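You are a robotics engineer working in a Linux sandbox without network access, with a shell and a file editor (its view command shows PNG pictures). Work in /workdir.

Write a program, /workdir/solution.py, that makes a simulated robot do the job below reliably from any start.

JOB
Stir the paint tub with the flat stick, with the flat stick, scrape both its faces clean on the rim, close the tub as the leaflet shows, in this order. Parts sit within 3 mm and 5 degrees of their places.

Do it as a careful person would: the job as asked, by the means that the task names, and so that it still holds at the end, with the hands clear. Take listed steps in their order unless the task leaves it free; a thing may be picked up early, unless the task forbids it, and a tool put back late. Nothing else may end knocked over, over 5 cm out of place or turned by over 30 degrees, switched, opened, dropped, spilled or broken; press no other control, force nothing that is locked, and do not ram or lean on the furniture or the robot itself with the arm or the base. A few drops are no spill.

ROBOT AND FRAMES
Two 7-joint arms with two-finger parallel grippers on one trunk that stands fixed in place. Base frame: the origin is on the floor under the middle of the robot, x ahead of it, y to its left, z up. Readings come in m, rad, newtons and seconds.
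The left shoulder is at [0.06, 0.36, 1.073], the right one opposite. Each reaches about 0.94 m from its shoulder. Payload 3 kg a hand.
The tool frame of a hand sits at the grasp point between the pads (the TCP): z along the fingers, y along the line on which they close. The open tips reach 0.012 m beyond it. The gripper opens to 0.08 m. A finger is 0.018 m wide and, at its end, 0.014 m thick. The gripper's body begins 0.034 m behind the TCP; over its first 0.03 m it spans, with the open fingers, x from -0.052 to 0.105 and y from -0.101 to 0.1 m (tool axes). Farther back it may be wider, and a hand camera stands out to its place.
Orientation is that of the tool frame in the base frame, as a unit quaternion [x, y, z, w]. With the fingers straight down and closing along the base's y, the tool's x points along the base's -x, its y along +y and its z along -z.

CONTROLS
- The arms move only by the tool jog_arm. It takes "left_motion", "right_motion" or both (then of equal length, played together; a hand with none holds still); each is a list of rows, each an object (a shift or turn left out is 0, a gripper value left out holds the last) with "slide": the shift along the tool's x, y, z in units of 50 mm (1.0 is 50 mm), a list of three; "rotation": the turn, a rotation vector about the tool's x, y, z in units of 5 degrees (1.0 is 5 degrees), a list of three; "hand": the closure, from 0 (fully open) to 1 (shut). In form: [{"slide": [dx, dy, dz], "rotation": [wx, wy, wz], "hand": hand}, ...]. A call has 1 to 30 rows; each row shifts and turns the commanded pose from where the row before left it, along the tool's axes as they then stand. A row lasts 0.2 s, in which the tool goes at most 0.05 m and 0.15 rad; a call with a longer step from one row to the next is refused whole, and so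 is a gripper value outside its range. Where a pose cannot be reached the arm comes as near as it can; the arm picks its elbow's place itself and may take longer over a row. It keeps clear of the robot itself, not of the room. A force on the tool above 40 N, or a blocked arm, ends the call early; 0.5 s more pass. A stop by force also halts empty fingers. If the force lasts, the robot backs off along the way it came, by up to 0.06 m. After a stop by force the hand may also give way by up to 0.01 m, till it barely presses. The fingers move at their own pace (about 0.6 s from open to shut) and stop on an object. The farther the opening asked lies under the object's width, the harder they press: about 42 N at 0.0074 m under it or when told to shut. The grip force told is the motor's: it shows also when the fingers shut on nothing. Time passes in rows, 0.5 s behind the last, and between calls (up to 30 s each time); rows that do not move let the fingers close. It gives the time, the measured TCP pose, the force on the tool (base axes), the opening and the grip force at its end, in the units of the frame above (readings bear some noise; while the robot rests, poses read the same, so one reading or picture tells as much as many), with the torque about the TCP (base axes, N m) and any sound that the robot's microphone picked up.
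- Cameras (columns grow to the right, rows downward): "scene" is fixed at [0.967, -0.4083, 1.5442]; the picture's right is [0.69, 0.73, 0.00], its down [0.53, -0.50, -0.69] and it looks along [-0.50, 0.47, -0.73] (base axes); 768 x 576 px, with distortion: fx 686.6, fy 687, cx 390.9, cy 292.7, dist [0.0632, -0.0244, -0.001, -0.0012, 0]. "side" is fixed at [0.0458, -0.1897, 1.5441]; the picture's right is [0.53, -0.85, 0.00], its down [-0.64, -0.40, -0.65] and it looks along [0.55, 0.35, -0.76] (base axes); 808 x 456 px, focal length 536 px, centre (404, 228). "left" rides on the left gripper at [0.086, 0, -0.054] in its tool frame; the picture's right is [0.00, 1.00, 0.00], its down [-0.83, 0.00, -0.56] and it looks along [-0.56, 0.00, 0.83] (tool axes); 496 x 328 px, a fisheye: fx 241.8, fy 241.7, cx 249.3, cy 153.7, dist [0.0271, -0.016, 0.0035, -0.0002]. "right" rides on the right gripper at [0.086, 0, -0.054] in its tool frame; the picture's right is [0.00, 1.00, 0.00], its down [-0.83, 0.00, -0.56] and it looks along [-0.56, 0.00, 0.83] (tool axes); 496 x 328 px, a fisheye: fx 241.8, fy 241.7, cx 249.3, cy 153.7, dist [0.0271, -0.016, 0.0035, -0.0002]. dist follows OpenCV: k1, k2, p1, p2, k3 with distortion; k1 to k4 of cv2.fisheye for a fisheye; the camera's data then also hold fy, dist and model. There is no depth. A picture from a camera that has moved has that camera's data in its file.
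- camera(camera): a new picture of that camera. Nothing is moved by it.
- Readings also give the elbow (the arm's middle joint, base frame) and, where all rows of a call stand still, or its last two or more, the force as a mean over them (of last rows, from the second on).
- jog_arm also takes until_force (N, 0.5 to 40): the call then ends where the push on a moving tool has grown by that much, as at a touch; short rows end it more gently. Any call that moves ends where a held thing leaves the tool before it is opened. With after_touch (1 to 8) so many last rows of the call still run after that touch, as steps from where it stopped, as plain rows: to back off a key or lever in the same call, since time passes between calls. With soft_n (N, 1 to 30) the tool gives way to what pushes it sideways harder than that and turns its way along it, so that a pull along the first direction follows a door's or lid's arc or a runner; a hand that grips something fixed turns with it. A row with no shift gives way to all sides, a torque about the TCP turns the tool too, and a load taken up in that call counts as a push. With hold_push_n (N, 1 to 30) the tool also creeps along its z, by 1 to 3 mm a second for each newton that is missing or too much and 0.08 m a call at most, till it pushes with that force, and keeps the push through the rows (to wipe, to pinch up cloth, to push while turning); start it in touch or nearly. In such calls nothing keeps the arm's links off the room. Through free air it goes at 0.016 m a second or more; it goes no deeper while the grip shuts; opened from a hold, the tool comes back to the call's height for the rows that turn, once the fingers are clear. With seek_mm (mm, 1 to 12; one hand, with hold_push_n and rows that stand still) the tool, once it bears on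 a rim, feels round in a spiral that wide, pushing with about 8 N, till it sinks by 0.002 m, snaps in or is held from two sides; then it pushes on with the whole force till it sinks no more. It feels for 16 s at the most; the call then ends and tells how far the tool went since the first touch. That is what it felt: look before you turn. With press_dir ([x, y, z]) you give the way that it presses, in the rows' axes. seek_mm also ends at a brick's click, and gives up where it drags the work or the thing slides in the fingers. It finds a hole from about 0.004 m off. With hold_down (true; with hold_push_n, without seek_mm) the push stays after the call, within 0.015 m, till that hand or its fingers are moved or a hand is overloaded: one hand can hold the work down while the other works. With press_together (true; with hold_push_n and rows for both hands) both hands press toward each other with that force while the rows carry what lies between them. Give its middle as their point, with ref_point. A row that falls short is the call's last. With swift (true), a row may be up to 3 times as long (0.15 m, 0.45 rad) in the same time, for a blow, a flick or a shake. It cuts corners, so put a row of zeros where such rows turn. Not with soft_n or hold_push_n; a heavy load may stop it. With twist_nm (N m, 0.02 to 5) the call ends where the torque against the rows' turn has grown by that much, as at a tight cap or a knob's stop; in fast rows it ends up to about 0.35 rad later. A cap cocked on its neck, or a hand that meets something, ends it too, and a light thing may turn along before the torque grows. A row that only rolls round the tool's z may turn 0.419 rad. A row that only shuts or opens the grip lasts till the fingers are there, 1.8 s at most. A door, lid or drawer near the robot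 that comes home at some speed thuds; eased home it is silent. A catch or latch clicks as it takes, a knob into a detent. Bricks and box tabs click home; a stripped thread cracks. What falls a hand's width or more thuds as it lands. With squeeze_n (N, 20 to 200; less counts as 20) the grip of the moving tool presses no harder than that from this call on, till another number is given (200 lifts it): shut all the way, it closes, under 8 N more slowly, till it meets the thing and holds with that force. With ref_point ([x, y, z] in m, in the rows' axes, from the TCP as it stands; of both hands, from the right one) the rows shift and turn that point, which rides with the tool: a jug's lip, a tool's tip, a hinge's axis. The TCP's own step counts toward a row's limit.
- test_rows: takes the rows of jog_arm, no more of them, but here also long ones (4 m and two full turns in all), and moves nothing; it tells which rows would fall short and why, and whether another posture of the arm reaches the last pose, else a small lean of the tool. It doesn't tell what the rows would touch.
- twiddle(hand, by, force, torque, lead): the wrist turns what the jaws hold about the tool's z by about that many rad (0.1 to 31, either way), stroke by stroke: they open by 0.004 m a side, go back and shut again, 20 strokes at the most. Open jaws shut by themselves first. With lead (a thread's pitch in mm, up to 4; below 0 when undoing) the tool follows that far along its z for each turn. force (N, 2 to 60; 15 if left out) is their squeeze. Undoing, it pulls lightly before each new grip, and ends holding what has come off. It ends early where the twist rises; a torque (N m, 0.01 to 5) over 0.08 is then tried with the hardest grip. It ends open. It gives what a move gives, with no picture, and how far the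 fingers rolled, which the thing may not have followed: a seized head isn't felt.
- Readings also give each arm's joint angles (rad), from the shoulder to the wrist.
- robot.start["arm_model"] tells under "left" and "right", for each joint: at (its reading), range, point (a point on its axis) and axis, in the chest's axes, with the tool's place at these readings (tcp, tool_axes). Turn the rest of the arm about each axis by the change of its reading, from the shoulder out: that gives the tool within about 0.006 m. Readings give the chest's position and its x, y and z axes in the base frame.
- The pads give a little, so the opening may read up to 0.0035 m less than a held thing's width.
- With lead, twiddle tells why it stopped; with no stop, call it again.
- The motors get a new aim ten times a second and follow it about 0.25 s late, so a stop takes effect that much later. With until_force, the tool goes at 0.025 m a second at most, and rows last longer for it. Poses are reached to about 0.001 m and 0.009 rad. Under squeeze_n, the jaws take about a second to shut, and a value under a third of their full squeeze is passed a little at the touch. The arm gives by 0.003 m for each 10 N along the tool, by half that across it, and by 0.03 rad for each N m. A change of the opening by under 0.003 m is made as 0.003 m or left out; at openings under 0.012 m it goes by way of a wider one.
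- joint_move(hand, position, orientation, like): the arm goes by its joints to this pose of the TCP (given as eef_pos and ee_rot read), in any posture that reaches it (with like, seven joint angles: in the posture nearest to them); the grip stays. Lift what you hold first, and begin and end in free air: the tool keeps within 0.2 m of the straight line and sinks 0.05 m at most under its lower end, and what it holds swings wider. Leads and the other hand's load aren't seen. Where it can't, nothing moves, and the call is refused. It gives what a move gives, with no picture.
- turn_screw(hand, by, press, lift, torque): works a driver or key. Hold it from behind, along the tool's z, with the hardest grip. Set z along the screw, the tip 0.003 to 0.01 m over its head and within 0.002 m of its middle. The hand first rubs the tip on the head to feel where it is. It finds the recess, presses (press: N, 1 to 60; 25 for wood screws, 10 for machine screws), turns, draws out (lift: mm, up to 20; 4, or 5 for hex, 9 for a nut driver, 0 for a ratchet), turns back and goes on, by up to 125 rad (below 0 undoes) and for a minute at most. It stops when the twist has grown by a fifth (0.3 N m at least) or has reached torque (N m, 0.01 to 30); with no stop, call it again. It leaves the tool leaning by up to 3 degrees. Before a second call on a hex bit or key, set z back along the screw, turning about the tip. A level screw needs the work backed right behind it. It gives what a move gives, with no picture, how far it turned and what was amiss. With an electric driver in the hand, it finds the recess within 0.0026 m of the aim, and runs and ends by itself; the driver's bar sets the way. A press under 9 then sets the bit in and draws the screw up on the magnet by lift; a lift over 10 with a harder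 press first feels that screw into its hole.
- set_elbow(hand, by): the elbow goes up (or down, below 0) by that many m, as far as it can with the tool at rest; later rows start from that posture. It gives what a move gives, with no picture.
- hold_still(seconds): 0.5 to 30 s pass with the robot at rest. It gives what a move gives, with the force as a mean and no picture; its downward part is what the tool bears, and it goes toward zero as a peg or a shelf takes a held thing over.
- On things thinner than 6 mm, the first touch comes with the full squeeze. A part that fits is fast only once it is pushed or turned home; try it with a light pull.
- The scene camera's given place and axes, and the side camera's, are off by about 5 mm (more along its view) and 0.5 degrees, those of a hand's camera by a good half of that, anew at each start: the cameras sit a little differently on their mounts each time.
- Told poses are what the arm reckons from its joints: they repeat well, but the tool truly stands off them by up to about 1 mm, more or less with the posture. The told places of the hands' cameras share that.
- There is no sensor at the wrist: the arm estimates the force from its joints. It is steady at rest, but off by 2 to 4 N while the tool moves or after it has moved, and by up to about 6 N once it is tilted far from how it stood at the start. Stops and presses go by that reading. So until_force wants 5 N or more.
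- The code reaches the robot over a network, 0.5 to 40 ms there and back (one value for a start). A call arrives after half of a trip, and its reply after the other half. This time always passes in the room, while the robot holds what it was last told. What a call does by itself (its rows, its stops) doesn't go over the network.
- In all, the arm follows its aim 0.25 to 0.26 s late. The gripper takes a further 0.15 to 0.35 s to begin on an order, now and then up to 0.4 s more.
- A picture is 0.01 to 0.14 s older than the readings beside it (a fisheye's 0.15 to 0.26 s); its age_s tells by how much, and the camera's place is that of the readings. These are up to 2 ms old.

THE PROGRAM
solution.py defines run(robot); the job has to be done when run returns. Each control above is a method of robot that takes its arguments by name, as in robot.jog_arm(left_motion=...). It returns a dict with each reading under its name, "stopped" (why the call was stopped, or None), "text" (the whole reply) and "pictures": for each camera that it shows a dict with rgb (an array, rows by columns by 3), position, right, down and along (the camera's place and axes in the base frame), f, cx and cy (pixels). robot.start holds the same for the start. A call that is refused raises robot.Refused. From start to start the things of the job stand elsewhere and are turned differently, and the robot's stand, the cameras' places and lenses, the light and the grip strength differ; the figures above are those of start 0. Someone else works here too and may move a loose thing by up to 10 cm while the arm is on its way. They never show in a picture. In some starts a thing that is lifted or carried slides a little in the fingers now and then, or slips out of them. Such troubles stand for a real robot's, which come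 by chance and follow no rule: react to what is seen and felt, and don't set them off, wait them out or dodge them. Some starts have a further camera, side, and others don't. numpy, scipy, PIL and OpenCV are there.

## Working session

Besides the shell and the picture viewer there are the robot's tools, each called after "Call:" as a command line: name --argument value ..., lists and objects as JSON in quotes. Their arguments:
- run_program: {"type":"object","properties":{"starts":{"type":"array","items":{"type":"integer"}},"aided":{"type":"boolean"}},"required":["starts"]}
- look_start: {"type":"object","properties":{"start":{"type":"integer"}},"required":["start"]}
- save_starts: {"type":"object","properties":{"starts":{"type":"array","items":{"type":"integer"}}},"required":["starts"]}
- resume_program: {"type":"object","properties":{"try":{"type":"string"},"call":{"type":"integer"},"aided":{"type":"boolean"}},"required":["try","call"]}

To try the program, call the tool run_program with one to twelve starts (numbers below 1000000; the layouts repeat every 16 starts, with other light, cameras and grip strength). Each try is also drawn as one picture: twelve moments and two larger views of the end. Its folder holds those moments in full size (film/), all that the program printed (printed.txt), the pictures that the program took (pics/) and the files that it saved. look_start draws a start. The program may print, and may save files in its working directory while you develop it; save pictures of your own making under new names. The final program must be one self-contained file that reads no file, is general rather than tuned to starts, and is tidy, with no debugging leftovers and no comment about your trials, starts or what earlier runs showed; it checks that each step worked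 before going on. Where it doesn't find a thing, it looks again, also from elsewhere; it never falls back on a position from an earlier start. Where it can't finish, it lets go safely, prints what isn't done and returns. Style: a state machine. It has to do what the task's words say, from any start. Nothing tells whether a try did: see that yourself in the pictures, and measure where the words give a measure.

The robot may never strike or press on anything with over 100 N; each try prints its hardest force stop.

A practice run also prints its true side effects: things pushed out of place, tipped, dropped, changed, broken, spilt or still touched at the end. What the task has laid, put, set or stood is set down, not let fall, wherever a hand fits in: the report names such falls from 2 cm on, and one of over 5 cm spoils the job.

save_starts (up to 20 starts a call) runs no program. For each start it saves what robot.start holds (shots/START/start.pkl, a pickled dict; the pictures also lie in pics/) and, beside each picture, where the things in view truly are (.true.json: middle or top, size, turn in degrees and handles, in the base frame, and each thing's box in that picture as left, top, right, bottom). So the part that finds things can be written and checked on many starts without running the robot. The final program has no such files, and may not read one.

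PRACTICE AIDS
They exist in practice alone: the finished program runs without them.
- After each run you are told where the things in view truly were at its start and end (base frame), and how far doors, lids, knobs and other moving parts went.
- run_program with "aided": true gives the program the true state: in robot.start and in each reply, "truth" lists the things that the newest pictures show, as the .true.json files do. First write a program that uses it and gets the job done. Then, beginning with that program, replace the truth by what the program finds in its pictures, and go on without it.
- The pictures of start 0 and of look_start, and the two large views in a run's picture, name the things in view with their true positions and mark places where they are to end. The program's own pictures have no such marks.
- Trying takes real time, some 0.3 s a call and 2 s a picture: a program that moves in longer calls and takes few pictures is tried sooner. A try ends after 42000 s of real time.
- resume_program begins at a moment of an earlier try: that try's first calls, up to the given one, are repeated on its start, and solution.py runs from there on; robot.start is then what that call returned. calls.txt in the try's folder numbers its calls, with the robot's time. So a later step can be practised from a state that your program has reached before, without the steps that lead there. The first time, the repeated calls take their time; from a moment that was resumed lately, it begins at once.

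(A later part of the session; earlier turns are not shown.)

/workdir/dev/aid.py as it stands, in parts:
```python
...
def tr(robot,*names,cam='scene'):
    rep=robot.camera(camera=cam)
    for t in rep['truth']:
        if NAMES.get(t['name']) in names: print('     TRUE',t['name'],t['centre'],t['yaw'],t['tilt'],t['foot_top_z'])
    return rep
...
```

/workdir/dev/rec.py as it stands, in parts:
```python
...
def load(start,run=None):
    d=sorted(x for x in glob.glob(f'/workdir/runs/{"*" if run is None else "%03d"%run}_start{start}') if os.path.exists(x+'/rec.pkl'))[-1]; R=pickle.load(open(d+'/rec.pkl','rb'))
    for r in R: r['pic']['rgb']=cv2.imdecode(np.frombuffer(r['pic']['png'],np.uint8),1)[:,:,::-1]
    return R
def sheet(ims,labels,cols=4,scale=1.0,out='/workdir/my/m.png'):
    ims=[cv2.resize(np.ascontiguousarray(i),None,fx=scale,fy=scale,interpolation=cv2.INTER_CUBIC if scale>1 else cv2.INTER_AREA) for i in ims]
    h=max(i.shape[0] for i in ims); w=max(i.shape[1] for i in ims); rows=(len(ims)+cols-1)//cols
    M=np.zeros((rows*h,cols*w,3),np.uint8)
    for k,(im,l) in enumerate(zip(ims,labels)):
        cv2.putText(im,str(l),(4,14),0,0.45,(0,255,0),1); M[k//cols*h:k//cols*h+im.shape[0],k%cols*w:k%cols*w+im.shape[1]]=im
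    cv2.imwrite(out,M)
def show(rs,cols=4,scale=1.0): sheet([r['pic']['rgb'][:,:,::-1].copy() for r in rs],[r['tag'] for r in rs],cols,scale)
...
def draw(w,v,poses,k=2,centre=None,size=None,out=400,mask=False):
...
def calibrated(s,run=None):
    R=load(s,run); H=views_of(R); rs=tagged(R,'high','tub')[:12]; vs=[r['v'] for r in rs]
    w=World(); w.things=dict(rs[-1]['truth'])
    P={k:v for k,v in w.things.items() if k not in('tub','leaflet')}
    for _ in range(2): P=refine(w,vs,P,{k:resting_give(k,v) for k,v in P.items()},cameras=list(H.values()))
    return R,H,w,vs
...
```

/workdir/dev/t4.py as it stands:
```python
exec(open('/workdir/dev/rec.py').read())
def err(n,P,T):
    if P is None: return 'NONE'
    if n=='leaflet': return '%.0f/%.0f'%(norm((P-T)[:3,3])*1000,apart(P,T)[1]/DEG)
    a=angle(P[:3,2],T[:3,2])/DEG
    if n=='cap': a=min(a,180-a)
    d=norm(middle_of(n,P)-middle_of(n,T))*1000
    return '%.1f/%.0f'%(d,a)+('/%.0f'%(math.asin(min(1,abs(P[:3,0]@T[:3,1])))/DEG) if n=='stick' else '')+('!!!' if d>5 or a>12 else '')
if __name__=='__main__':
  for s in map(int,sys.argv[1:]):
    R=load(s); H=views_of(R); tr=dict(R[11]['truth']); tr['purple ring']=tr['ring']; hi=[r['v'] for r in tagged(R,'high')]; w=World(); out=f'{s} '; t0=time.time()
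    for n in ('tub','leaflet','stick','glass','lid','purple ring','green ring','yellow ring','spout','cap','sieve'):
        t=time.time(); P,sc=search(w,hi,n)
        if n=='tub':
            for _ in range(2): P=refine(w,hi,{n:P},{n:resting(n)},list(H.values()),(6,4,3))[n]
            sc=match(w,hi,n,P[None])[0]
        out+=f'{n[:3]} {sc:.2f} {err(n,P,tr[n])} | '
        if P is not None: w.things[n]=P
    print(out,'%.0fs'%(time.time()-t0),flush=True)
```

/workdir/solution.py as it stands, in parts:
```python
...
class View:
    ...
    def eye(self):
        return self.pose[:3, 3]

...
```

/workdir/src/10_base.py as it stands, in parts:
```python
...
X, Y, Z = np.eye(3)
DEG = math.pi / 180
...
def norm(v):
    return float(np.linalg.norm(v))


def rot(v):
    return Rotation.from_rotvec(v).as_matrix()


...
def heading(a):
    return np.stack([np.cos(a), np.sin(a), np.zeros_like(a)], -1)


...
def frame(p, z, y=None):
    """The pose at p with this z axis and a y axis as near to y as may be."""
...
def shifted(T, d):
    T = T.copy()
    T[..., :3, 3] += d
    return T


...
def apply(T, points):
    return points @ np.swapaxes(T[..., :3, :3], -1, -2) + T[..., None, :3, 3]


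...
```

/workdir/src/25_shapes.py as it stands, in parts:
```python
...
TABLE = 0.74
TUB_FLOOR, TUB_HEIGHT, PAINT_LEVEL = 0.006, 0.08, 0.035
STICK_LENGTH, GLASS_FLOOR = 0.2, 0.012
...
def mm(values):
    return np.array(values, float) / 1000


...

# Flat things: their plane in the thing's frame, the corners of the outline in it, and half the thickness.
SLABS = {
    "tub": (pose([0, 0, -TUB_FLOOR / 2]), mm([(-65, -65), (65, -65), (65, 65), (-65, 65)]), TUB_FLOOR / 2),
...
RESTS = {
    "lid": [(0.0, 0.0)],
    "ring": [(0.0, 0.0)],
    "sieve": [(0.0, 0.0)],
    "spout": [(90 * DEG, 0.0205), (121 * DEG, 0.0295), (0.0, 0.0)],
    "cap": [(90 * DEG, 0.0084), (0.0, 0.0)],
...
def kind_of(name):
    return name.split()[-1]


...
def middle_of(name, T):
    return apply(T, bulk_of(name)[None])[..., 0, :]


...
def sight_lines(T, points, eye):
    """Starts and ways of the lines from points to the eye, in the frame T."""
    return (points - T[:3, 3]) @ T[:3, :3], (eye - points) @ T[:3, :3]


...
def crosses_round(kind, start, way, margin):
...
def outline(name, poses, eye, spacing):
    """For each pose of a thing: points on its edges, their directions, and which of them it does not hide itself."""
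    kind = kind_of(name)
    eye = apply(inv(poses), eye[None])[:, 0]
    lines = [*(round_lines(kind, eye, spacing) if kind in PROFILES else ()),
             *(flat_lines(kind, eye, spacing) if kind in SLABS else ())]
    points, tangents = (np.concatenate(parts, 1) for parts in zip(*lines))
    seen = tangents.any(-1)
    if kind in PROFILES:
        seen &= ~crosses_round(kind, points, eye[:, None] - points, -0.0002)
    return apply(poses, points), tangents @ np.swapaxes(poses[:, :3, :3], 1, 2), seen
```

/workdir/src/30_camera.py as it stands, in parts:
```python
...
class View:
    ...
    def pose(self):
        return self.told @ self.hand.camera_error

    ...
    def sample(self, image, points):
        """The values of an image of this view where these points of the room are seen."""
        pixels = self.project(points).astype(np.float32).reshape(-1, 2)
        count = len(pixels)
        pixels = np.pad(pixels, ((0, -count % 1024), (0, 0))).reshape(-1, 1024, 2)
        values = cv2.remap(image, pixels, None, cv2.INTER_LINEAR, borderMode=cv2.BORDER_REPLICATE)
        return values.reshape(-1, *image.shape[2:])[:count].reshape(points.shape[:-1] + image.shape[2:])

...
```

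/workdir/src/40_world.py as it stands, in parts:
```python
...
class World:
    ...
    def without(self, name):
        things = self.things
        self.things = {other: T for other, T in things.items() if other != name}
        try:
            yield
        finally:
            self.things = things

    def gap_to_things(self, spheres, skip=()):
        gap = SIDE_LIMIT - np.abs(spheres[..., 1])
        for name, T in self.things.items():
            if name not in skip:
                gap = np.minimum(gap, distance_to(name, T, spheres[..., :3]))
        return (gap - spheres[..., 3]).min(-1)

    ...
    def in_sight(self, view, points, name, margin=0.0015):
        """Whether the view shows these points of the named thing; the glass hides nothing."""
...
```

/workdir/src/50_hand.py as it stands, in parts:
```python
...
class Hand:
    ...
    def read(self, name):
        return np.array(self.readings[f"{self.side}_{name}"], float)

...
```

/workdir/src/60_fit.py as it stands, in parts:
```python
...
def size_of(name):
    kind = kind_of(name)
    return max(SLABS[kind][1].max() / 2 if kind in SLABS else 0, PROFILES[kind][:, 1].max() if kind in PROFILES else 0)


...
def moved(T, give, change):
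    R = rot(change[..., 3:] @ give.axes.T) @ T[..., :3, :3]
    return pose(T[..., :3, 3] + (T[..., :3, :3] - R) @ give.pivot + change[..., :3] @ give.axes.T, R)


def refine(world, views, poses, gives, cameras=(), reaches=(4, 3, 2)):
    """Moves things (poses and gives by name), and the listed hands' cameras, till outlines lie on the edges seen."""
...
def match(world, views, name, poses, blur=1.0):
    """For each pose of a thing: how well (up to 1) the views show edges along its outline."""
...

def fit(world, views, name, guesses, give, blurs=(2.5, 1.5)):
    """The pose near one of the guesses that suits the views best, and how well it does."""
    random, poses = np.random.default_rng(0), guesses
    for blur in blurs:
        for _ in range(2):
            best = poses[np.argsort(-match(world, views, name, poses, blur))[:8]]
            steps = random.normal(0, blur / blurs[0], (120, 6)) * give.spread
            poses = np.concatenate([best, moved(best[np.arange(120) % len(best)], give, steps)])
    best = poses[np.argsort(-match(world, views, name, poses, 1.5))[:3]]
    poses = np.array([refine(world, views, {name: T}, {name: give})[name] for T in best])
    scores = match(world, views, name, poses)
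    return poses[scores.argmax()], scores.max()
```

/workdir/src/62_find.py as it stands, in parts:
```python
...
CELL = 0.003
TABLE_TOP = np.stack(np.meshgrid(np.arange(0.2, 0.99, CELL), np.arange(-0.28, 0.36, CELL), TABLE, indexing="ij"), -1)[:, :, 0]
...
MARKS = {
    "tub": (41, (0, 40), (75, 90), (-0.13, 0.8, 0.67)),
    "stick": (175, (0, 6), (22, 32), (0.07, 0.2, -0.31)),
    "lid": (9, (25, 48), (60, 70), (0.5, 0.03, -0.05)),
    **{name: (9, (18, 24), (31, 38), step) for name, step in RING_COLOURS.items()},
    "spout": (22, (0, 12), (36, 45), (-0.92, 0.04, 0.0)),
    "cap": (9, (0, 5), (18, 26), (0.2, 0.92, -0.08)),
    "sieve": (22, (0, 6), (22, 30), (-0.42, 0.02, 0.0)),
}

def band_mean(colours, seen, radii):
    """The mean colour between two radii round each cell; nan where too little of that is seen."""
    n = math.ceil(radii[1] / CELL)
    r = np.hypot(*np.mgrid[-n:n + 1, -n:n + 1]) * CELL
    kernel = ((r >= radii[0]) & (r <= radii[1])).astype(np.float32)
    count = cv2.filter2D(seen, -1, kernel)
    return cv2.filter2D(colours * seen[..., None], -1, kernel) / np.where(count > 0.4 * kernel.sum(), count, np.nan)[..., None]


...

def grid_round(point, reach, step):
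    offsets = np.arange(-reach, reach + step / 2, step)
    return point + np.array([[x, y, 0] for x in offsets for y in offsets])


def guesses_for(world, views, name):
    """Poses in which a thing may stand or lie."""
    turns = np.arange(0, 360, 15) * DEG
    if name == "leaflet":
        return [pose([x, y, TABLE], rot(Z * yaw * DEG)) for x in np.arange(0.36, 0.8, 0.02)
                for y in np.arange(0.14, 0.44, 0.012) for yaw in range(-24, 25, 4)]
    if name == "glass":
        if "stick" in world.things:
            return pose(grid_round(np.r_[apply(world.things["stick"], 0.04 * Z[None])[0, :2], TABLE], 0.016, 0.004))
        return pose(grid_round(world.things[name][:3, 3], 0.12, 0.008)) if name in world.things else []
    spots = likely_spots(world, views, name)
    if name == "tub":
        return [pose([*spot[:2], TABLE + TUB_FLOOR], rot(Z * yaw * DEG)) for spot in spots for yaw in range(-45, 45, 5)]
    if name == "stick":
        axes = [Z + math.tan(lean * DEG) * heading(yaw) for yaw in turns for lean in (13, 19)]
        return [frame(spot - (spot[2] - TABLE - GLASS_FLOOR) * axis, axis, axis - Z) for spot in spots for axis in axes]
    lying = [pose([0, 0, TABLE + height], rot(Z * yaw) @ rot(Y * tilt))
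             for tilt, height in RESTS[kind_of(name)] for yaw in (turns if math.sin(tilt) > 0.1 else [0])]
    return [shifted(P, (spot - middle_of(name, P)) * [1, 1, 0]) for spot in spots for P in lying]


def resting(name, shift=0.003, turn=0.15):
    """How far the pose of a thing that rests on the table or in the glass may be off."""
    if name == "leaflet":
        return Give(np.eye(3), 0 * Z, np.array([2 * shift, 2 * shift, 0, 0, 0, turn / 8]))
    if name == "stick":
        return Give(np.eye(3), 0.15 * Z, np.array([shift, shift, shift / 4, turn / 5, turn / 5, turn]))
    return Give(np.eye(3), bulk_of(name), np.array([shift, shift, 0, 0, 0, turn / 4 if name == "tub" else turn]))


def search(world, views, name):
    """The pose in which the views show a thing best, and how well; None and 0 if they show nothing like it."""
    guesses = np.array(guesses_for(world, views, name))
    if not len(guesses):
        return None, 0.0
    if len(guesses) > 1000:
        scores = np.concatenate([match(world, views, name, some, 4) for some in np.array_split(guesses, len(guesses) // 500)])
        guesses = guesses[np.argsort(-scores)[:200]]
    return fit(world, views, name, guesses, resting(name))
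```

View /workdir/my/m.png

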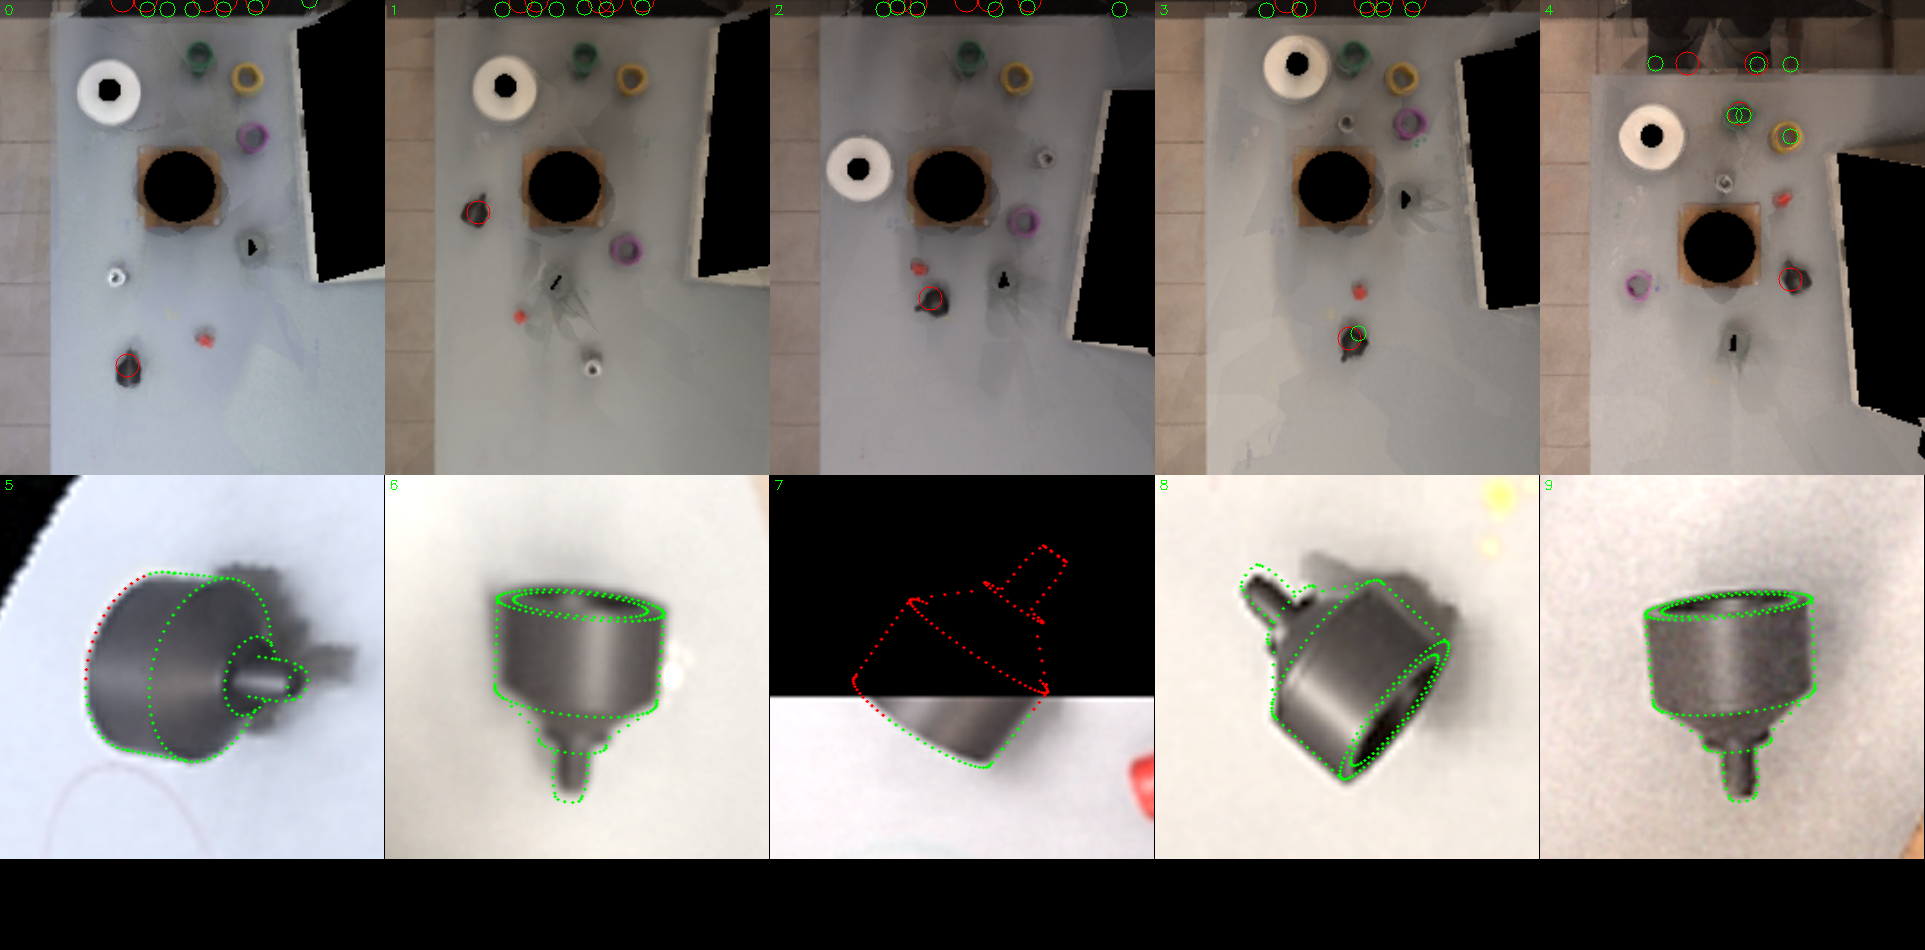

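```bash
cd /workdir && python3 - <<'E'
s=open('src/25_shapes.py').read()
s=s.replace('''        seen &= ~crosses_round(kind, points, eye[:, None] - points, -0.0002)
''','''        rays = eye[:, None] - points
        seen &= ~crosses_round(kind, points - rays * (kind in PLAIN), rays * (1 + (kind in PLAIN)), -0.0002)
''')
s=s.replace('''
# Flat things:''','''PLAIN = ("spout", "cap")  # Of one dark colour, so that only their silhouettes show.

# Flat things:''')
open('src/25_shapes.py','w').write(s)
s=open('src/62_find.py').read()
a=s.index('def band_mean'); b=s.index('def grid_round')
s=s[:a]+'''def band_means(colours, seen, radii, sectors):
    """For each sector of the band between two radii round each cell: the mean colour, or nan if too little is seen."""
    n = math.ceil(radii[1] / CELL)
    x, y = np.mgrid[-n:n + 1, -n:n + 1] * CELL
    band = (np.hypot(x, y) >= radii[0]) & (np.hypot(x, y) <= radii[1])
    means = []
    for k in range(sectors):
        kernel = (band & (np.arctan2(x, y) * sectors // (2 * math.pi) % sectors == k)).astype(np.float32)
        count = cv2.filter2D(seen, -1, kernel)[..., None]
        means.append(cv2.filter2D(colours * seen[..., None], -1, kernel) / np.where(count > 0.4 * kernel.sum(), count, np.nan))
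    return np.array(means)


def likely_spots(world, views, name):
    """Points at which most views show the thing's colour against its surroundings on every side."""
    height, own, around, step = MARKS[name]
    points, likeness = TABLE_TOP + mm(height) * Z, []
    for view in views:
        seen, colours = world.in_sight(view, points, name).astype(np.float32), view.sample(view.colour, points)
        contrast = band_means(colours, seen, mm(own), 1) - band_means(colours, seen, mm(around), 4)
        along = contrast @ step / np.dot(step, step)
        aside = np.linalg.norm(contrast - along[..., None] * step, axis=-1) / norm(step)
        likeness.append(np.sort(np.clip(along - 0.7 * aside, 0, 1), 0)[:3].mean(0))
    mean = ndimage.gaussian_filter(np.nansum(likeness, 0) / (np.isfinite(likeness).sum(0) + 1), 0.7)
    mean[world.gap_to_things(np.pad(TABLE_TOP, ((0, 0), (0, 0), (0, 1)))[:, :, None], skip=(name,)) < 0.002] = 0
    peaks = (mean == ndimage.maximum_filter(mean, 9)) & (mean > max(0.6 * mean.max(), 0.15))
    return points[peaks][np.argsort(-mean[peaks])[:5]]


'''+s[b:]
s=s.replace('''    return [shifted(P, (spot - middle_of(name, P)) * [1, 1, 0]) for spot in spots for P in lying]''','''    return [shifted(P, (point - middle_of(name, P)) * [1, 1, 0])
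            for spot in spots for point in grid_round(spot, 0.004, 0.004) for P in lying]''')
s=s.replace('"sieve": (22, (0, 6), (22, 30), (-0.42, 0.02, 0.0)),','"sieve": (28, (0, 6), (10, 15), (-0.5, 0.02, 0.0)),')
open('src/62_find.py','w').write(s)
E
cat > /tmp/a.py <<'E'
exec(open('/workdir/dev/t4.py').read().split("if __name__")[0])
for s in map(int,sys.argv[1:]):
    R,H,w,vs=calibrated(s); tr=dict(w.things); out=f'{s} '
    for vv in (vs[:6],vs):
      for n in ('spout','cap','sieve'):
        with w.without(n):
            sp=likely_spots(w,vv,n); P,sc=search(w,vv,n); d=np.linalg.norm((sp-middle_of(n,tr[n]))[:,:2],axis=1)*1000
            out+=f'{n[:3]} {len(sp)}:{d.argmin() if len(d) and d.min()<10 else "X"} {sc:.2f}({match(w,vv,n,tr[n][None])[0]:.2f}) {err(n,P,tr[n])} | '
    print(out,flush=True)
E
(python3 /tmp/a.py 32 33 34 35 36 37 38 39 > /tmp/o1 2>&1 &  python3 /tmp/a.py 40 41 42 43 44 45 46 47 > /tmp/o2 2>&1; wait); cat /tmp/o1 /tmp/o2
```

```text
32 spo 1:0 0.55(0.62) 5.8/90!!! | cap 1:0 0.64(0.61) 2.0/1 | sie 3:0 0.54(0.54) 0.6/0 | spo 1:0 0.53(0.59) 5.0/90!!! | cap 1:0 0.67(0.63) 1.6/1 | sie 2:0 0.60(0.60) 0.3/0 | 
33 spo 5:0 0.61(0.64) 5.7/149!!! | cap 1:0 0.68(0.68) 0.7/1 | sie 3:0 0.66(0.65) 0.6/0 | spo 5:X 0.60(0.67) 6.6/148!!! | cap 1:0 0.66(0.66) 0.5/1 | sie 3:0 0.62(0.61) 0.3/0 | 
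34 spo 1:0 0.57(0.65) 4.0/90!!! | cap 1:0 0.63(0.62) 1.2/3 | sie 3:0 0.29(0.59) 200.2/0!!! | spo 1:0 0.66(0.66) 0.6/1 | cap 1:0 0.65(0.64) 1.0/2 | sie 2:0 0.58(0.58) 0.3/0 | 
35 spo 5:0 0.59(0.61) 6.0/90!!! | cap 1:0 0.67(0.59) 2.6/1 | sie 2:0 0.62(0.52) 2.2/0 | spo 5:0 0.48(0.60) 6.0/90!!! | cap 1:0 0.66(0.58) 2.6/1 | sie 2:0 0.56(0.49) 2.0/0 | 
36 spo 1:0 0.61(0.70) 3.4/138!!! | cap 1:0 0.64(0.65) 1.3/0 | sie 2:0 0.64(0.62) 0.6/0 | spo 1:0 0.56(0.64) 2.9/134!!! | cap 1:0 0.66(0.67) 1.3/0 | sie 2:0 0.60(0.60) 0.7/0 | 
37 spo 5:0 0.56(0.66) 3.1/104!!! | cap 1:0 0.49(0.66) 2.6/90!!! | sie 2:0 0.61(0.55) 1.3/0 | spo 5:0 0.50(0.61) 5.2/124!!! | cap 1:0 0.67(0.67) 0.7/0 | sie 3:0 0.57(0.53) 1.3/0 | 
38 spo 1:0 0.62(0.67) 1.9/35!!! | cap 1:0 0.63(0.60) 1.2/3 | sie 3:0 0.53(0.52) 0.8/0 | spo 1:0 0.55(0.66) 1.9/37!!! | cap 1:0 0.64(0.62) 1.5/2 | sie 2:0 0.56(0.56) 0.5/0 | 
39 spo 1:0 0.61(0.60) 5.1/90!!! | cap 1:0 0.52(0.62) 2.7/90!!! | sie 2:0 0.55(0.47) 2.4/0 | spo 1:0 0.51(0.64) 5.2/90!!! | cap 1:0 0.65(0.63) 1.5/0 | sie 2:0 0.55(0.50) 1.6/0 | 
40 spo 1:0 0.52(0.59) 4.5/149!!! | cap 1:0 0.70(0.70) 0.9/0 | sie 1:0 0.61(0.57) 1.6/0 | spo 1:0 0.62(0.61) 1.1/0 | cap 1:0 0.68(0.66) 0.9/0 | sie 1:0 0.57(0.54) 1.2/0 | 
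41 spo 5:0 0.58(0.68) 4.2/90!!! | cap 1:0 0.65(0.65) 0.8/0 | sie 3:0 0.61(0.56) 1.5/0 | spo 5:0 0.52(0.68) 4.0/90!!! | cap 1:0 0.70(0.67) 1.3/1 | sie 2:0 0.61(0.59) 1.1/0 | 
42 spo 1:0 0.56(0.68) 4.4/90!!! | cap 1:0 0.67(0.68) 0.7/1 | sie 2:0 0.60(0.55) 1.5/0 | spo 1:0 0.52(0.67) 2.0/33!!! | cap 1:0 0.70(0.70) 0.4/0 | sie 2:0 0.56(0.54) 1.0/0 | 
43 spo 5:X 0.78(0.50) 2.8/14!!! | cap 1:0 0.67(0.66) 0.7/0 | sie 2:0 0.53(0.51) 200.9/0!!! | spo 5:0 0.75(0.46) 2.9/14!!! | cap 1:0 0.68(0.66) 0.9/1 | sie 2:0 0.51(0.49) 1.4/0 | 
44 spo 4:X 0.56(0.71) 4.0/90!!! | cap 1:0 0.70(0.69) 1.1/1 | sie 4:1 0.53(0.53) 0.7/0 | spo 4:X 0.53(0.67) 4.0/90!!! | cap 1:0 0.73(0.72) 1.2/1 | sie 3:0 0.58(0.58) 0.7/0 | 
45 spo 1:0 0.63(0.71) 1.7/32!!! | cap 1:0 0.73(0.70) 1.8/0 | sie 3:0 0.57(0.50) 3.0/0 | spo 1:0 0.74(0.72) 1.9/0 | cap 1:0 0.71(0.67) 1.7/0 | sie 3:0 0.55(0.49) 2.3/0 | 
46 spo 1:0 0.57(0.63) 4.4/90!!! | cap 1:0 0.51(0.63) 3.2/90!!! | sie 2:0 0.57(0.57) 0.8/0 | spo 1:0 0.52(0.66) 2.3/32!!! | cap 1:0 0.65(0.64) 0.9/0 | sie 2:0 0.61(0.61) 0.3/0 | 
47 spo 1:0 0.67(0.66) 1.1/0 | cap 1:0 0.67(0.65) 1.1/1 | sie 2:0 0.63(0.62) 0.2/0 | spo 1:0 0.70(0.68) 1.0/0 | cap 1:0 0.69(0.69) 0.6/0 | sie 2:0 0.61(0.62) 0.6/0 | 
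```

```bash
cd /workdir && python3 - <<'E'
s=open('src/25_shapes.py').read()
s=s.replace('''    return (points - T[:3, 3]) @ T[:3, :3], (eye - points) @ T[:3, :3]''','''    return (points - T[..., None, :3, 3]) @ T[..., :3, :3], (eye - points) @ T[..., :3, :3]''')
s=s.replace('''    return (points - T[..., None, :3, 3]) @ T[..., :3, :3], (eye - points) @ T[..., :3, :3]''','''    origin = T[:, None, :3, 3] if T.ndim > 2 else T[:3, 3]
    return (points - origin) @ T[..., :3, :3], (eye - points) @ T[..., :3, :3]''')
s=s.replace('''in the frame T."""''','''in the frame T (or each of these)."""''')
open('src/25_shapes.py','w').write(s)
s=open('src/62_find.py').read()
a=s.index('def search(')
s=s[:a]+'''def overlap(world, views, name, poses):
    """For poses of a plain thing close to each other: how well (up to 1) its silhouette covers what has its colour."""
    middle, step = middle_of(name, poses).mean(0), MARKS[name][-1]
    both, either = np.zeros(len(poses)), np.full(len(poses), 20.0)
    for view in views:
        points = apply(frame(middle, middle - view.eye), grid_round(0 * Z, 2.2 * size_of(name), size_of(name) / 6))
        points = points[world.in_sight(view, points, name)]
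        if len(points) > 400:
            colours = view.sample(view.colour, points)
            likeness = (colours - np.median(colours, 0)) @ step / np.dot(step, step)
            likeness = np.clip(2 * likeness / max(np.percentile(likeness, 92), 0.6) - 0.5, 0, 1)
            hit = crosses_round(kind_of(name), *sight_lines(poses, 2 * points - view.eye, view.eye), 0.0004)
            both += hit @ likeness
            either += np.maximum(hit, likeness).sum(1)
    return both / either


def search(world, views, name, spots=None):
    """The pose in which the views show a thing best (at one of the spots, if given), and how well."""
    if spots is None:
        spots = likely_spots(world, views, name) if name in MARKS else [None]
    found = [(None, 0.0)]
    for spot in spots:
        guesses = np.array(guesses_for(world, name, spot))
        if name in PLAIN:
            judge = functools.partial(overlap, world, views, name)
            best = climb(guesses, resting(name), [judge] * 2)
            found.append(fit(world, views, name, best[:1], resting(name), ()))
        else:
            found.append(fit(world, views, name, guesses, resting(name), (4, 2.5, 2, 1.5) if spot is None else (2, 1.5)))
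    return max(found, key=lambda item: item[1])


'''
a=s.index('def guesses_for'); b=s.index('def resting')
s=s[:a]+'''def guesses_for(world, name, spot):
    """Poses in which a thing may stand or lie, with its colour showing at the spot."""
    turns = np.arange(0, 360, 15) * DEG
    if name == "leaflet":
        return [pose([x, y, TABLE], rot(Z * yaw * DEG)) for x in np.arange(0.36, 0.8, 0.02)
                for y in np.arange(0.14, 0.44, 0.012) for yaw in range(-24, 25, 4)]
    if name == "glass" and "stick" in world.things:
        return pose(grid_round(np.r_[apply(world.things["stick"], 0.04 * Z[None])[0, :2], TABLE], 0.016, 0.004))
    if name == "glass":
        return pose(grid_round(world.things[name][:3, 3], 0.12, 0.008))
    if name == "tub":
        return [pose([*spot[:2], TABLE + TUB_FLOOR], rot(Z * yaw * DEG)) for yaw in range(-45, 45, 5)]
    if name == "stick":
        axes = [Z + math.tan(lean * DEG) * heading(yaw) for yaw in turns for lean in (13, 19)]
        return [frame(spot - (spot[2] - TABLE - GLASS_FLOOR) * axis, axis, axis - Z) for axis in axes]
    lying = [pose([0, 0, TABLE + height], rot(Z * yaw) @ rot(Y * tilt))
             for tilt, height in RESTS[kind_of(name)] for yaw in (turns if math.sin(tilt) > 0.1 else [0])]
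    return [shifted(P, (point - middle_of(name, P)) * [1, 1, 0]) for point in grid_round(spot, 0.005, 0.005) for P in lying]


'''+s[b:]
open('src/62_find.py','w').write(s)
s=open('src/60_fit.py').read()
a=s.index('def fit(')
s=s[:a]+'''def climb(poses, give, judges):
    """Tries ever smaller changes to the best of these poses, as each judge in turn scores them. Gives the best first."""
    random = np.random.default_rng(0)
    for k, judge in enumerate([*judges, *judges[-1:]]):
        scores = np.concatenate([judge(some) for some in np.array_split(poses, 1 + len(poses) // 600)])
        poses = poses[np.argsort(-scores)[:10]]
        if k < len(judges):
            steps = random.normal(0, 0.75 ** k, (150, 6)) * give.spread
            poses = np.concatenate([poses, moved(poses[np.arange(150) % len(poses)], give, steps)])
    return poses


def fit(world, views, name, guesses, give, blurs=(2, 1.5)):
    """The pose near one of the guesses that suits the views best, and how well it does."""
    judges = [functools.partial(match, world, views, name, blur=blur) for blur in blurs]
    poses = np.array([refine(world, views, {name: T}, {name: give})[name] for T in climb(guesses, give, judges)[:3]])
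    scores = match(world, views, name, poses)
    return poses[scores.argmax()], scores.max()


'''
open('src/60_fit.py','w').write(s)
E
(python3 /tmp/a.py 32 33 34 35 36 37 38 39 > /tmp/o1 2>&1 &  python3 /tmp/a.py 40 41 42 43 44 45 46 47 > /tmp/o2 2>&1; wait); cat /tmp/o1 /tmp/o2
```

```text
32 spo 1:0 0.54(0.62) 5.8/90!!! | cap 1:0 0.64(0.61) 1.9/2 | sie 3:0 0.54(0.54) 0.6/0 | spo 1:0 0.52(0.59) 5.4/90!!! | cap 1:0 0.67(0.63) 1.6/2 | sie 2:0 0.60(0.60) 0.3/0 | 
33 spo 5:0 0.66(0.64) 1.4/1 | cap 1:0 0.66(0.68) 0.7/3 | sie 3:0 0.66(0.65) 0.6/0 | spo 5:X 0.68(0.67) 1.3/1 | cap 1:0 0.66(0.66) 0.5/0 | sie 3:0 0.62(0.61) 0.3/0 | 
34 spo 1:0 0.66(0.65) 0.5/1 | cap 1:0 0.62(0.62) 1.3/2 | sie 3:0 0.60(0.59) 0.4/0 | spo 1:0 0.66(0.66) 0.6/1 | cap 1:0 0.65(0.64) 0.9/2 | sie 2:0 0.58(0.58) 0.3/0 | 
35 spo 5:0 0.64(0.61) 1.8/0 | cap 1:0 0.67(0.59) 2.6/1 | sie 2:0 0.62(0.52) 2.2/0 | spo 5:0 0.65(0.60) 1.9/0 | cap 1:0 0.65(0.58) 2.6/0 | sie 2:0 0.56(0.49) 2.0/0 | 
36 spo 1:0 0.70(0.70) 1.1/0 | cap 1:0 0.64(0.65) 1.3/0 | sie 2:0 0.64(0.62) 0.6/0 | spo 1:0 0.67(0.64) 1.4/0 | cap 1:0 0.66(0.67) 1.3/1 | sie 2:0 0.60(0.60) 0.7/0 | 
37 spo 5:0 0.56(0.66) 5.2/90!!! | cap 1:0 0.66(0.66) 0.6/0 | sie 2:0 0.61(0.55) 1.3/0 | spo 5:0 0.49(0.61) 5.2/90!!! | cap 1:0 0.67(0.67) 0.7/0 | sie 3:0 0.57(0.53) 1.3/0 | 
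38 spo 1:0 0.67(0.67) 1.5/1 | cap 1:0 0.61(0.60) 1.2/0 | sie 3:0 0.53(0.52) 0.8/0 | spo 1:0 0.69(0.66) 2.0/0 | cap 1:0 0.64(0.62) 1.5/1 | sie 2:0 0.56(0.56) 0.5/0 | 
39 spo 1:0 0.60(0.60) 1.9/0 | cap 1:0 0.64(0.62) 1.5/1 | sie 2:0 0.55(0.47) 2.4/0 | spo 1:0 0.66(0.64) 1.5/0 | cap 1:0 0.65(0.63) 1.5/0 | sie 2:0 0.55(0.50) 1.6/0 | 
40 spo 1:0 0.63(0.59) 1.4/0 | cap 1:0 0.70(0.70) 0.9/1 | sie 1:0 0.61(0.57) 1.6/0 | spo 1:0 0.62(0.61) 1.1/0 | cap 1:0 0.67(0.66) 0.9/0 | sie 1:0 0.58(0.54) 1.3/0 | 
41 spo 5:0 0.68(0.68) 0.8/0 | cap 1:0 0.65(0.65) 0.8/1 | sie 3:0 0.61(0.56) 1.5/0 | spo 5:0 0.70(0.68) 1.2/0 | cap 1:0 0.70(0.67) 1.3/1 | sie 2:0 0.61(0.59) 1.1/0 | 
42 spo 1:0 0.69(0.68) 1.7/0 | cap 1:0 0.67(0.68) 0.7/1 | sie 2:0 0.59(0.55) 1.5/0 | spo 1:0 0.71(0.67) 1.6/0 | cap 1:0 0.70(0.70) 0.4/0 | sie 2:0 0.56(0.54) 1.0/0 | 
43 spo 5:X 0.78(0.50) 2.8/14!!! | cap 1:0 0.66(0.66) 0.7/1 | sie 2:0 0.55(0.51) 1.6/0 | spo 5:0 0.75(0.46) 2.9/14!!! | cap 1:0 0.68(0.66) 0.9/1 | sie 2:0 0.52(0.49) 1.3/0 | 
44 spo 4:X 0.71(0.71) 1.1/0 | cap 1:0 0.70(0.69) 1.1/0 | sie 4:1 0.53(0.53) 0.7/0 | spo 4:X 0.66(0.67) 1.0/1 | cap 1:0 0.73(0.72) 1.2/1 | sie 3:0 0.58(0.58) 0.7/0 | 
45 spo 1:0 0.73(0.71) 2.2/0 | cap 1:0 0.73(0.70) 1.8/0 | sie 3:0 0.57(0.50) 2.9/0 | spo 1:0 0.74(0.72) 1.9/0 | cap 1:0 0.71(0.67) 1.7/0 | sie 3:0 0.55(0.49) 2.3/0 | 
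46 spo 1:0 0.65(0.63) 1.5/0 | cap 1:0 0.65(0.63) 1.3/1 | sie 2:0 0.57(0.57) 0.8/0 | spo 1:0 0.67(0.66) 1.3/0 | cap 1:0 0.65(0.64) 0.9/0 | sie 2:0 0.60(0.61) 0.3/0 | 
47 spo 1:0 0.67(0.66) 1.1/0 | cap 1:0 0.67(0.65) 1.1/0 | sie 2:0 0.63(0.62) 0.2/0 | spo 1:0 0.70(0.68) 1.0/0 | cap 1:0 0.69(0.69) 0.6/0 | sie 2:0 0.62(0.62) 0.5/0 | 
```

```bash
cd /workdir && python3 - <<'E'
s=open('src/62_find.py').read()
a=s.index('def guesses_for'); b=s.index('def resting')
s=s[:a]+'''def guesses_for(world, name, spot):
    """Groups of poses in which a thing may stand or lie, with its colour showing at the spot."""
    turns = np.arange(0, 360, 15) * DEG
    if name == "leaflet":
        yield [pose([x, y, TABLE], rot(Z * yaw * DEG)) for x in np.arange(0.36, 0.8, 0.02)
               for y in np.arange(0.14, 0.44, 0.012) for yaw in range(-24, 25, 4)]
    elif name == "glass" and "stick" in world.things:
        yield pose(grid_round(np.r_[apply(world.things["stick"], 0.04 * Z[None])[0, :2], TABLE], 0.016, 0.004))
    elif name == "glass":
        yield pose(grid_round(world.things[name][:3, 3], 0.12, 0.008))
    elif name == "tub":
        yield [pose([*spot[:2], TABLE + TUB_FLOOR], rot(Z * yaw * DEG)) for yaw in range(-45, 45, 5)]
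    elif name == "stick":
        axes = [Z + math.tan(lean * DEG) * heading(yaw) for yaw in turns for lean in (13, 19)]
        yield [frame(spot - (spot[2] - TABLE - GLASS_FLOOR) * axis, axis, axis - Z) for axis in axes]
    else:
        for tilt, height in RESTS[kind_of(name)]:
            poses = [pose(height * Z, rot(Z * yaw) @ rot(Y * tilt)) for yaw in (turns if math.sin(tilt) > 0.1 else [0])]
            yield [shifted(P, np.r_[(point - middle_of(name, P))[:2], TABLE])
                   for point in grid_round(spot, 0.005, 0.005) for P in poses]


'''+s[b:]
a=s.index('def search(')
s=s[:a]+'''def search(world, views, name, spots=None):
    """The pose in which the views show a thing best (at one of the spots, if given), and how well."""
    if spots is None:
        spots = likely_spots(world, views, name) if name in MARKS else [None]
    found, give = [(None, 0.0)], resting(name)
    for guesses in (np.array(group) for spot in spots for group in guesses_for(world, name, spot)):
        if name in PLAIN:
            best = climb(guesses, give, [functools.partial(overlap, world, views, name)] * 2)
            found.append(fit(world, views, name, best[:1], give, ()))
        else:
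            found.append(fit(world, views, name, guesses, give, (2, 1.5) if name in MARKS else (4, 2.5, 2, 1.5)))
    return max(found, key=lambda item: item[1])


'''
open('src/62_find.py','w').write(s)
E
cat > /tmp/a.py <<'E'
exec(open('/workdir/dev/t4.py').read().split("if __name__")[0])
for s in map(int,sys.argv[1:]):
    R,H,w,vs=calibrated(s); tr=dict(w.things); out=f'{s} '
    for vv in (vs[:6],vs):
      for n in ('spout',):
        with w.without(n):
            t=time.time(); P,sc=search(w,vv,n)
            out+=f'{n[:3]} {sc:.2f}({match(w,vv,n,tr[n][None])[0]:.2f}) {err(n,P,tr[n])} {time.time()-t:.0f}s| '
    print(out,flush=True)
E
(python3 /tmp/a.py 32 33 34 35 36 37 38 39 > /tmp/o1 2>&1 &  python3 /tmp/a.py 40 41 42 43 44 45 46 47 > /tmp/o2 2>&1; wait); cat /tmp/o1 /tmp/o2
cat > /tmp/b.py <<'E'
exec(open('/workdir/dev/t4.py').read().split("if __name__")[0])
ims=[]
for s in (36,):
    R=load(s); show(R[:12],cols=4)
E
python3 /tmp/b.py
```

```text
32 spo 0.54(0.62) 5.7/90!!! 3s| spo 0.52(0.59) 5.0/90!!! 5s| 
33 spo 0.66(0.64) 1.4/0 7s| spo 0.68(0.67) 1.2/1 12s| 
34 spo 0.65(0.65) 0.5/1 2s| spo 0.66(0.66) 0.6/1 5s| 
35 spo 0.64(0.61) 1.8/0 7s| spo 0.65(0.60) 1.9/0 13s| 
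36 spo 0.70(0.70) 1.1/0 2s| spo 0.67(0.64) 1.4/0 4s| 
37 spo 0.68(0.66) 1.6/0 6s| spo 0.64(0.61) 1.4/1 11s| 
38 spo 0.67(0.67) 1.5/1 2s| spo 0.69(0.66) 2.0/0 4s| 
39 spo 0.61(0.60) 4.9/90!!! 2s| spo 0.66(0.64) 1.5/0 4s| 
40 spo 0.63(0.59) 1.4/0 2s| spo 0.62(0.61) 1.1/0 4s| 
41 spo 0.68(0.68) 0.8/0 8s| spo 0.70(0.68) 1.2/0 12s| 
42 spo 0.69(0.68) 1.7/0 3s| spo 0.71(0.67) 1.6/0 4s| 
43 spo 0.78(0.50) 2.8/14!!! 7s| spo 0.75(0.46) 2.9/14!!! 12s| 
44 spo 0.71(0.71) 1.1/0 6s| spo 0.66(0.67) 1.0/1 9s| 
45 spo 0.73(0.71) 2.2/0 2s| spo 0.74(0.72) 1.9/0 4s| 
46 spo 0.65(0.63) 1.5/0 2s| spo 0.67(0.66) 1.3/0 5s| 
47 spo 0.67(0.66) 1.0/0 2s| spo 0.70(0.68) 1.0/0 5s| 
```

View /workdir/my/m.png

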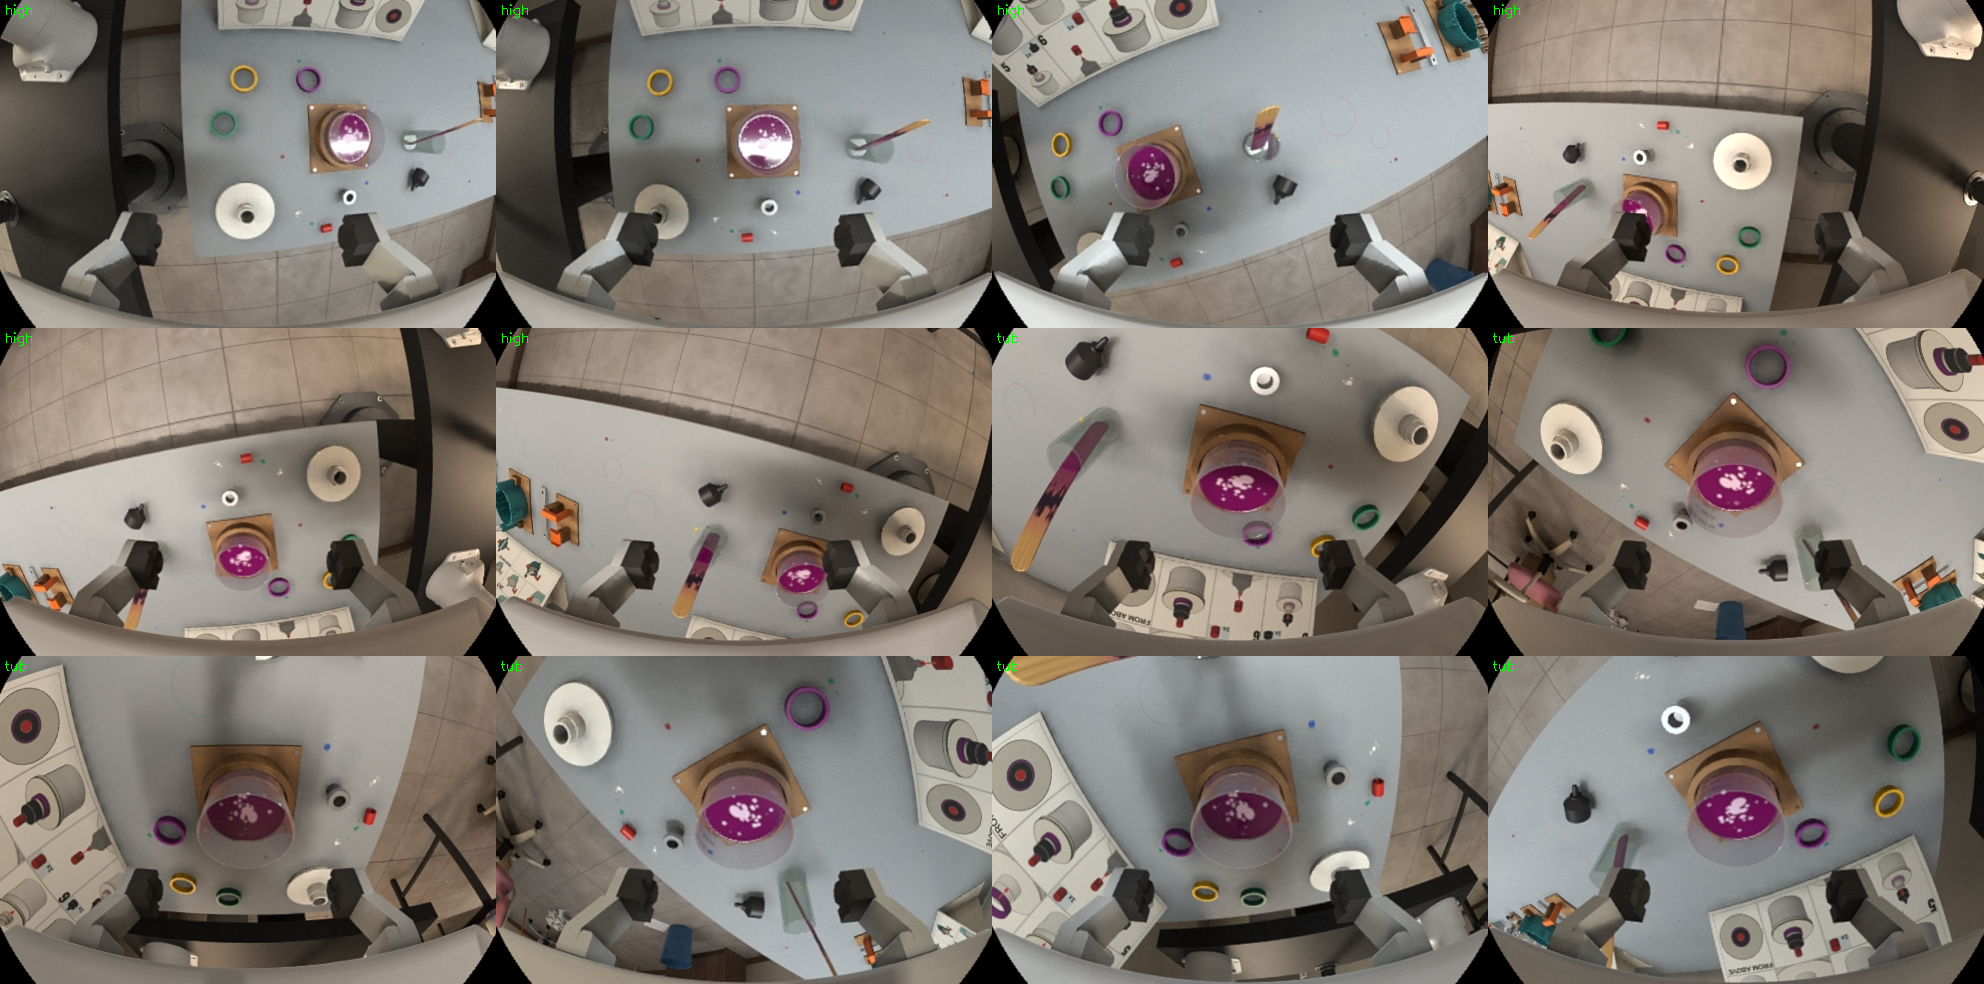

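```bash
cd /workdir && cat > /tmp/b.py <<'E'
exec(open('/workdir/dev/t4.py').read().split("if __name__")[0])
ims=[]
for s in (32,39):
    R,H,w,vs=calibrated(s); T=w.things.pop('spout'); vv=vs[:6]; n='spout'
    sp=likely_spots(w,vv,n)[0]
    print('true',overlap(w,vv,n,T[None]),match(w,vv,n,T[None]))
    for g in guesses_for(w,n,sp):
        b=climb(np.array(g),resting(n),[functools.partial(overlap,w,vv,n)]*2); P,sc=fit(w,vv,n,b[:1],resting(n),())
        print(overlap(w,vv,n,b[:1]),err(n,b[0],T),sc,err(n,P,T),overlap(w,vv,n,P[None]))
    for v in vv: ims.append(draw(w,v,{n:T},centre=middle_of(n,T),size=0.05,out=300))
sheet(ims,range(12),cols=6)
E
python3 /tmp/b.py
```

```text
true [0.7436] [0.6186]
[0.729] 1.2/130!!! 0.4018435178616498 2.4/125!!! [0.7189]
[0.715] 1.4/132!!! 0.5380457485338013 3.8/135!!! [0.6886]
[0.7482] 4.4/90!!! 0.5449922648770869 5.7/90!!! [0.7326]
true [0.7457] [0.5996]
[0.7486] 1.5/3 0.6045372683460842 1.9/0 [0.732]
[0.7265] 1.3/34!!! 0.47573944598756585 1.9/34!!! [0.7008]
[0.7406] 5.2/90!!! 0.6097327380915608 4.9/90!!! [0.7399]
```

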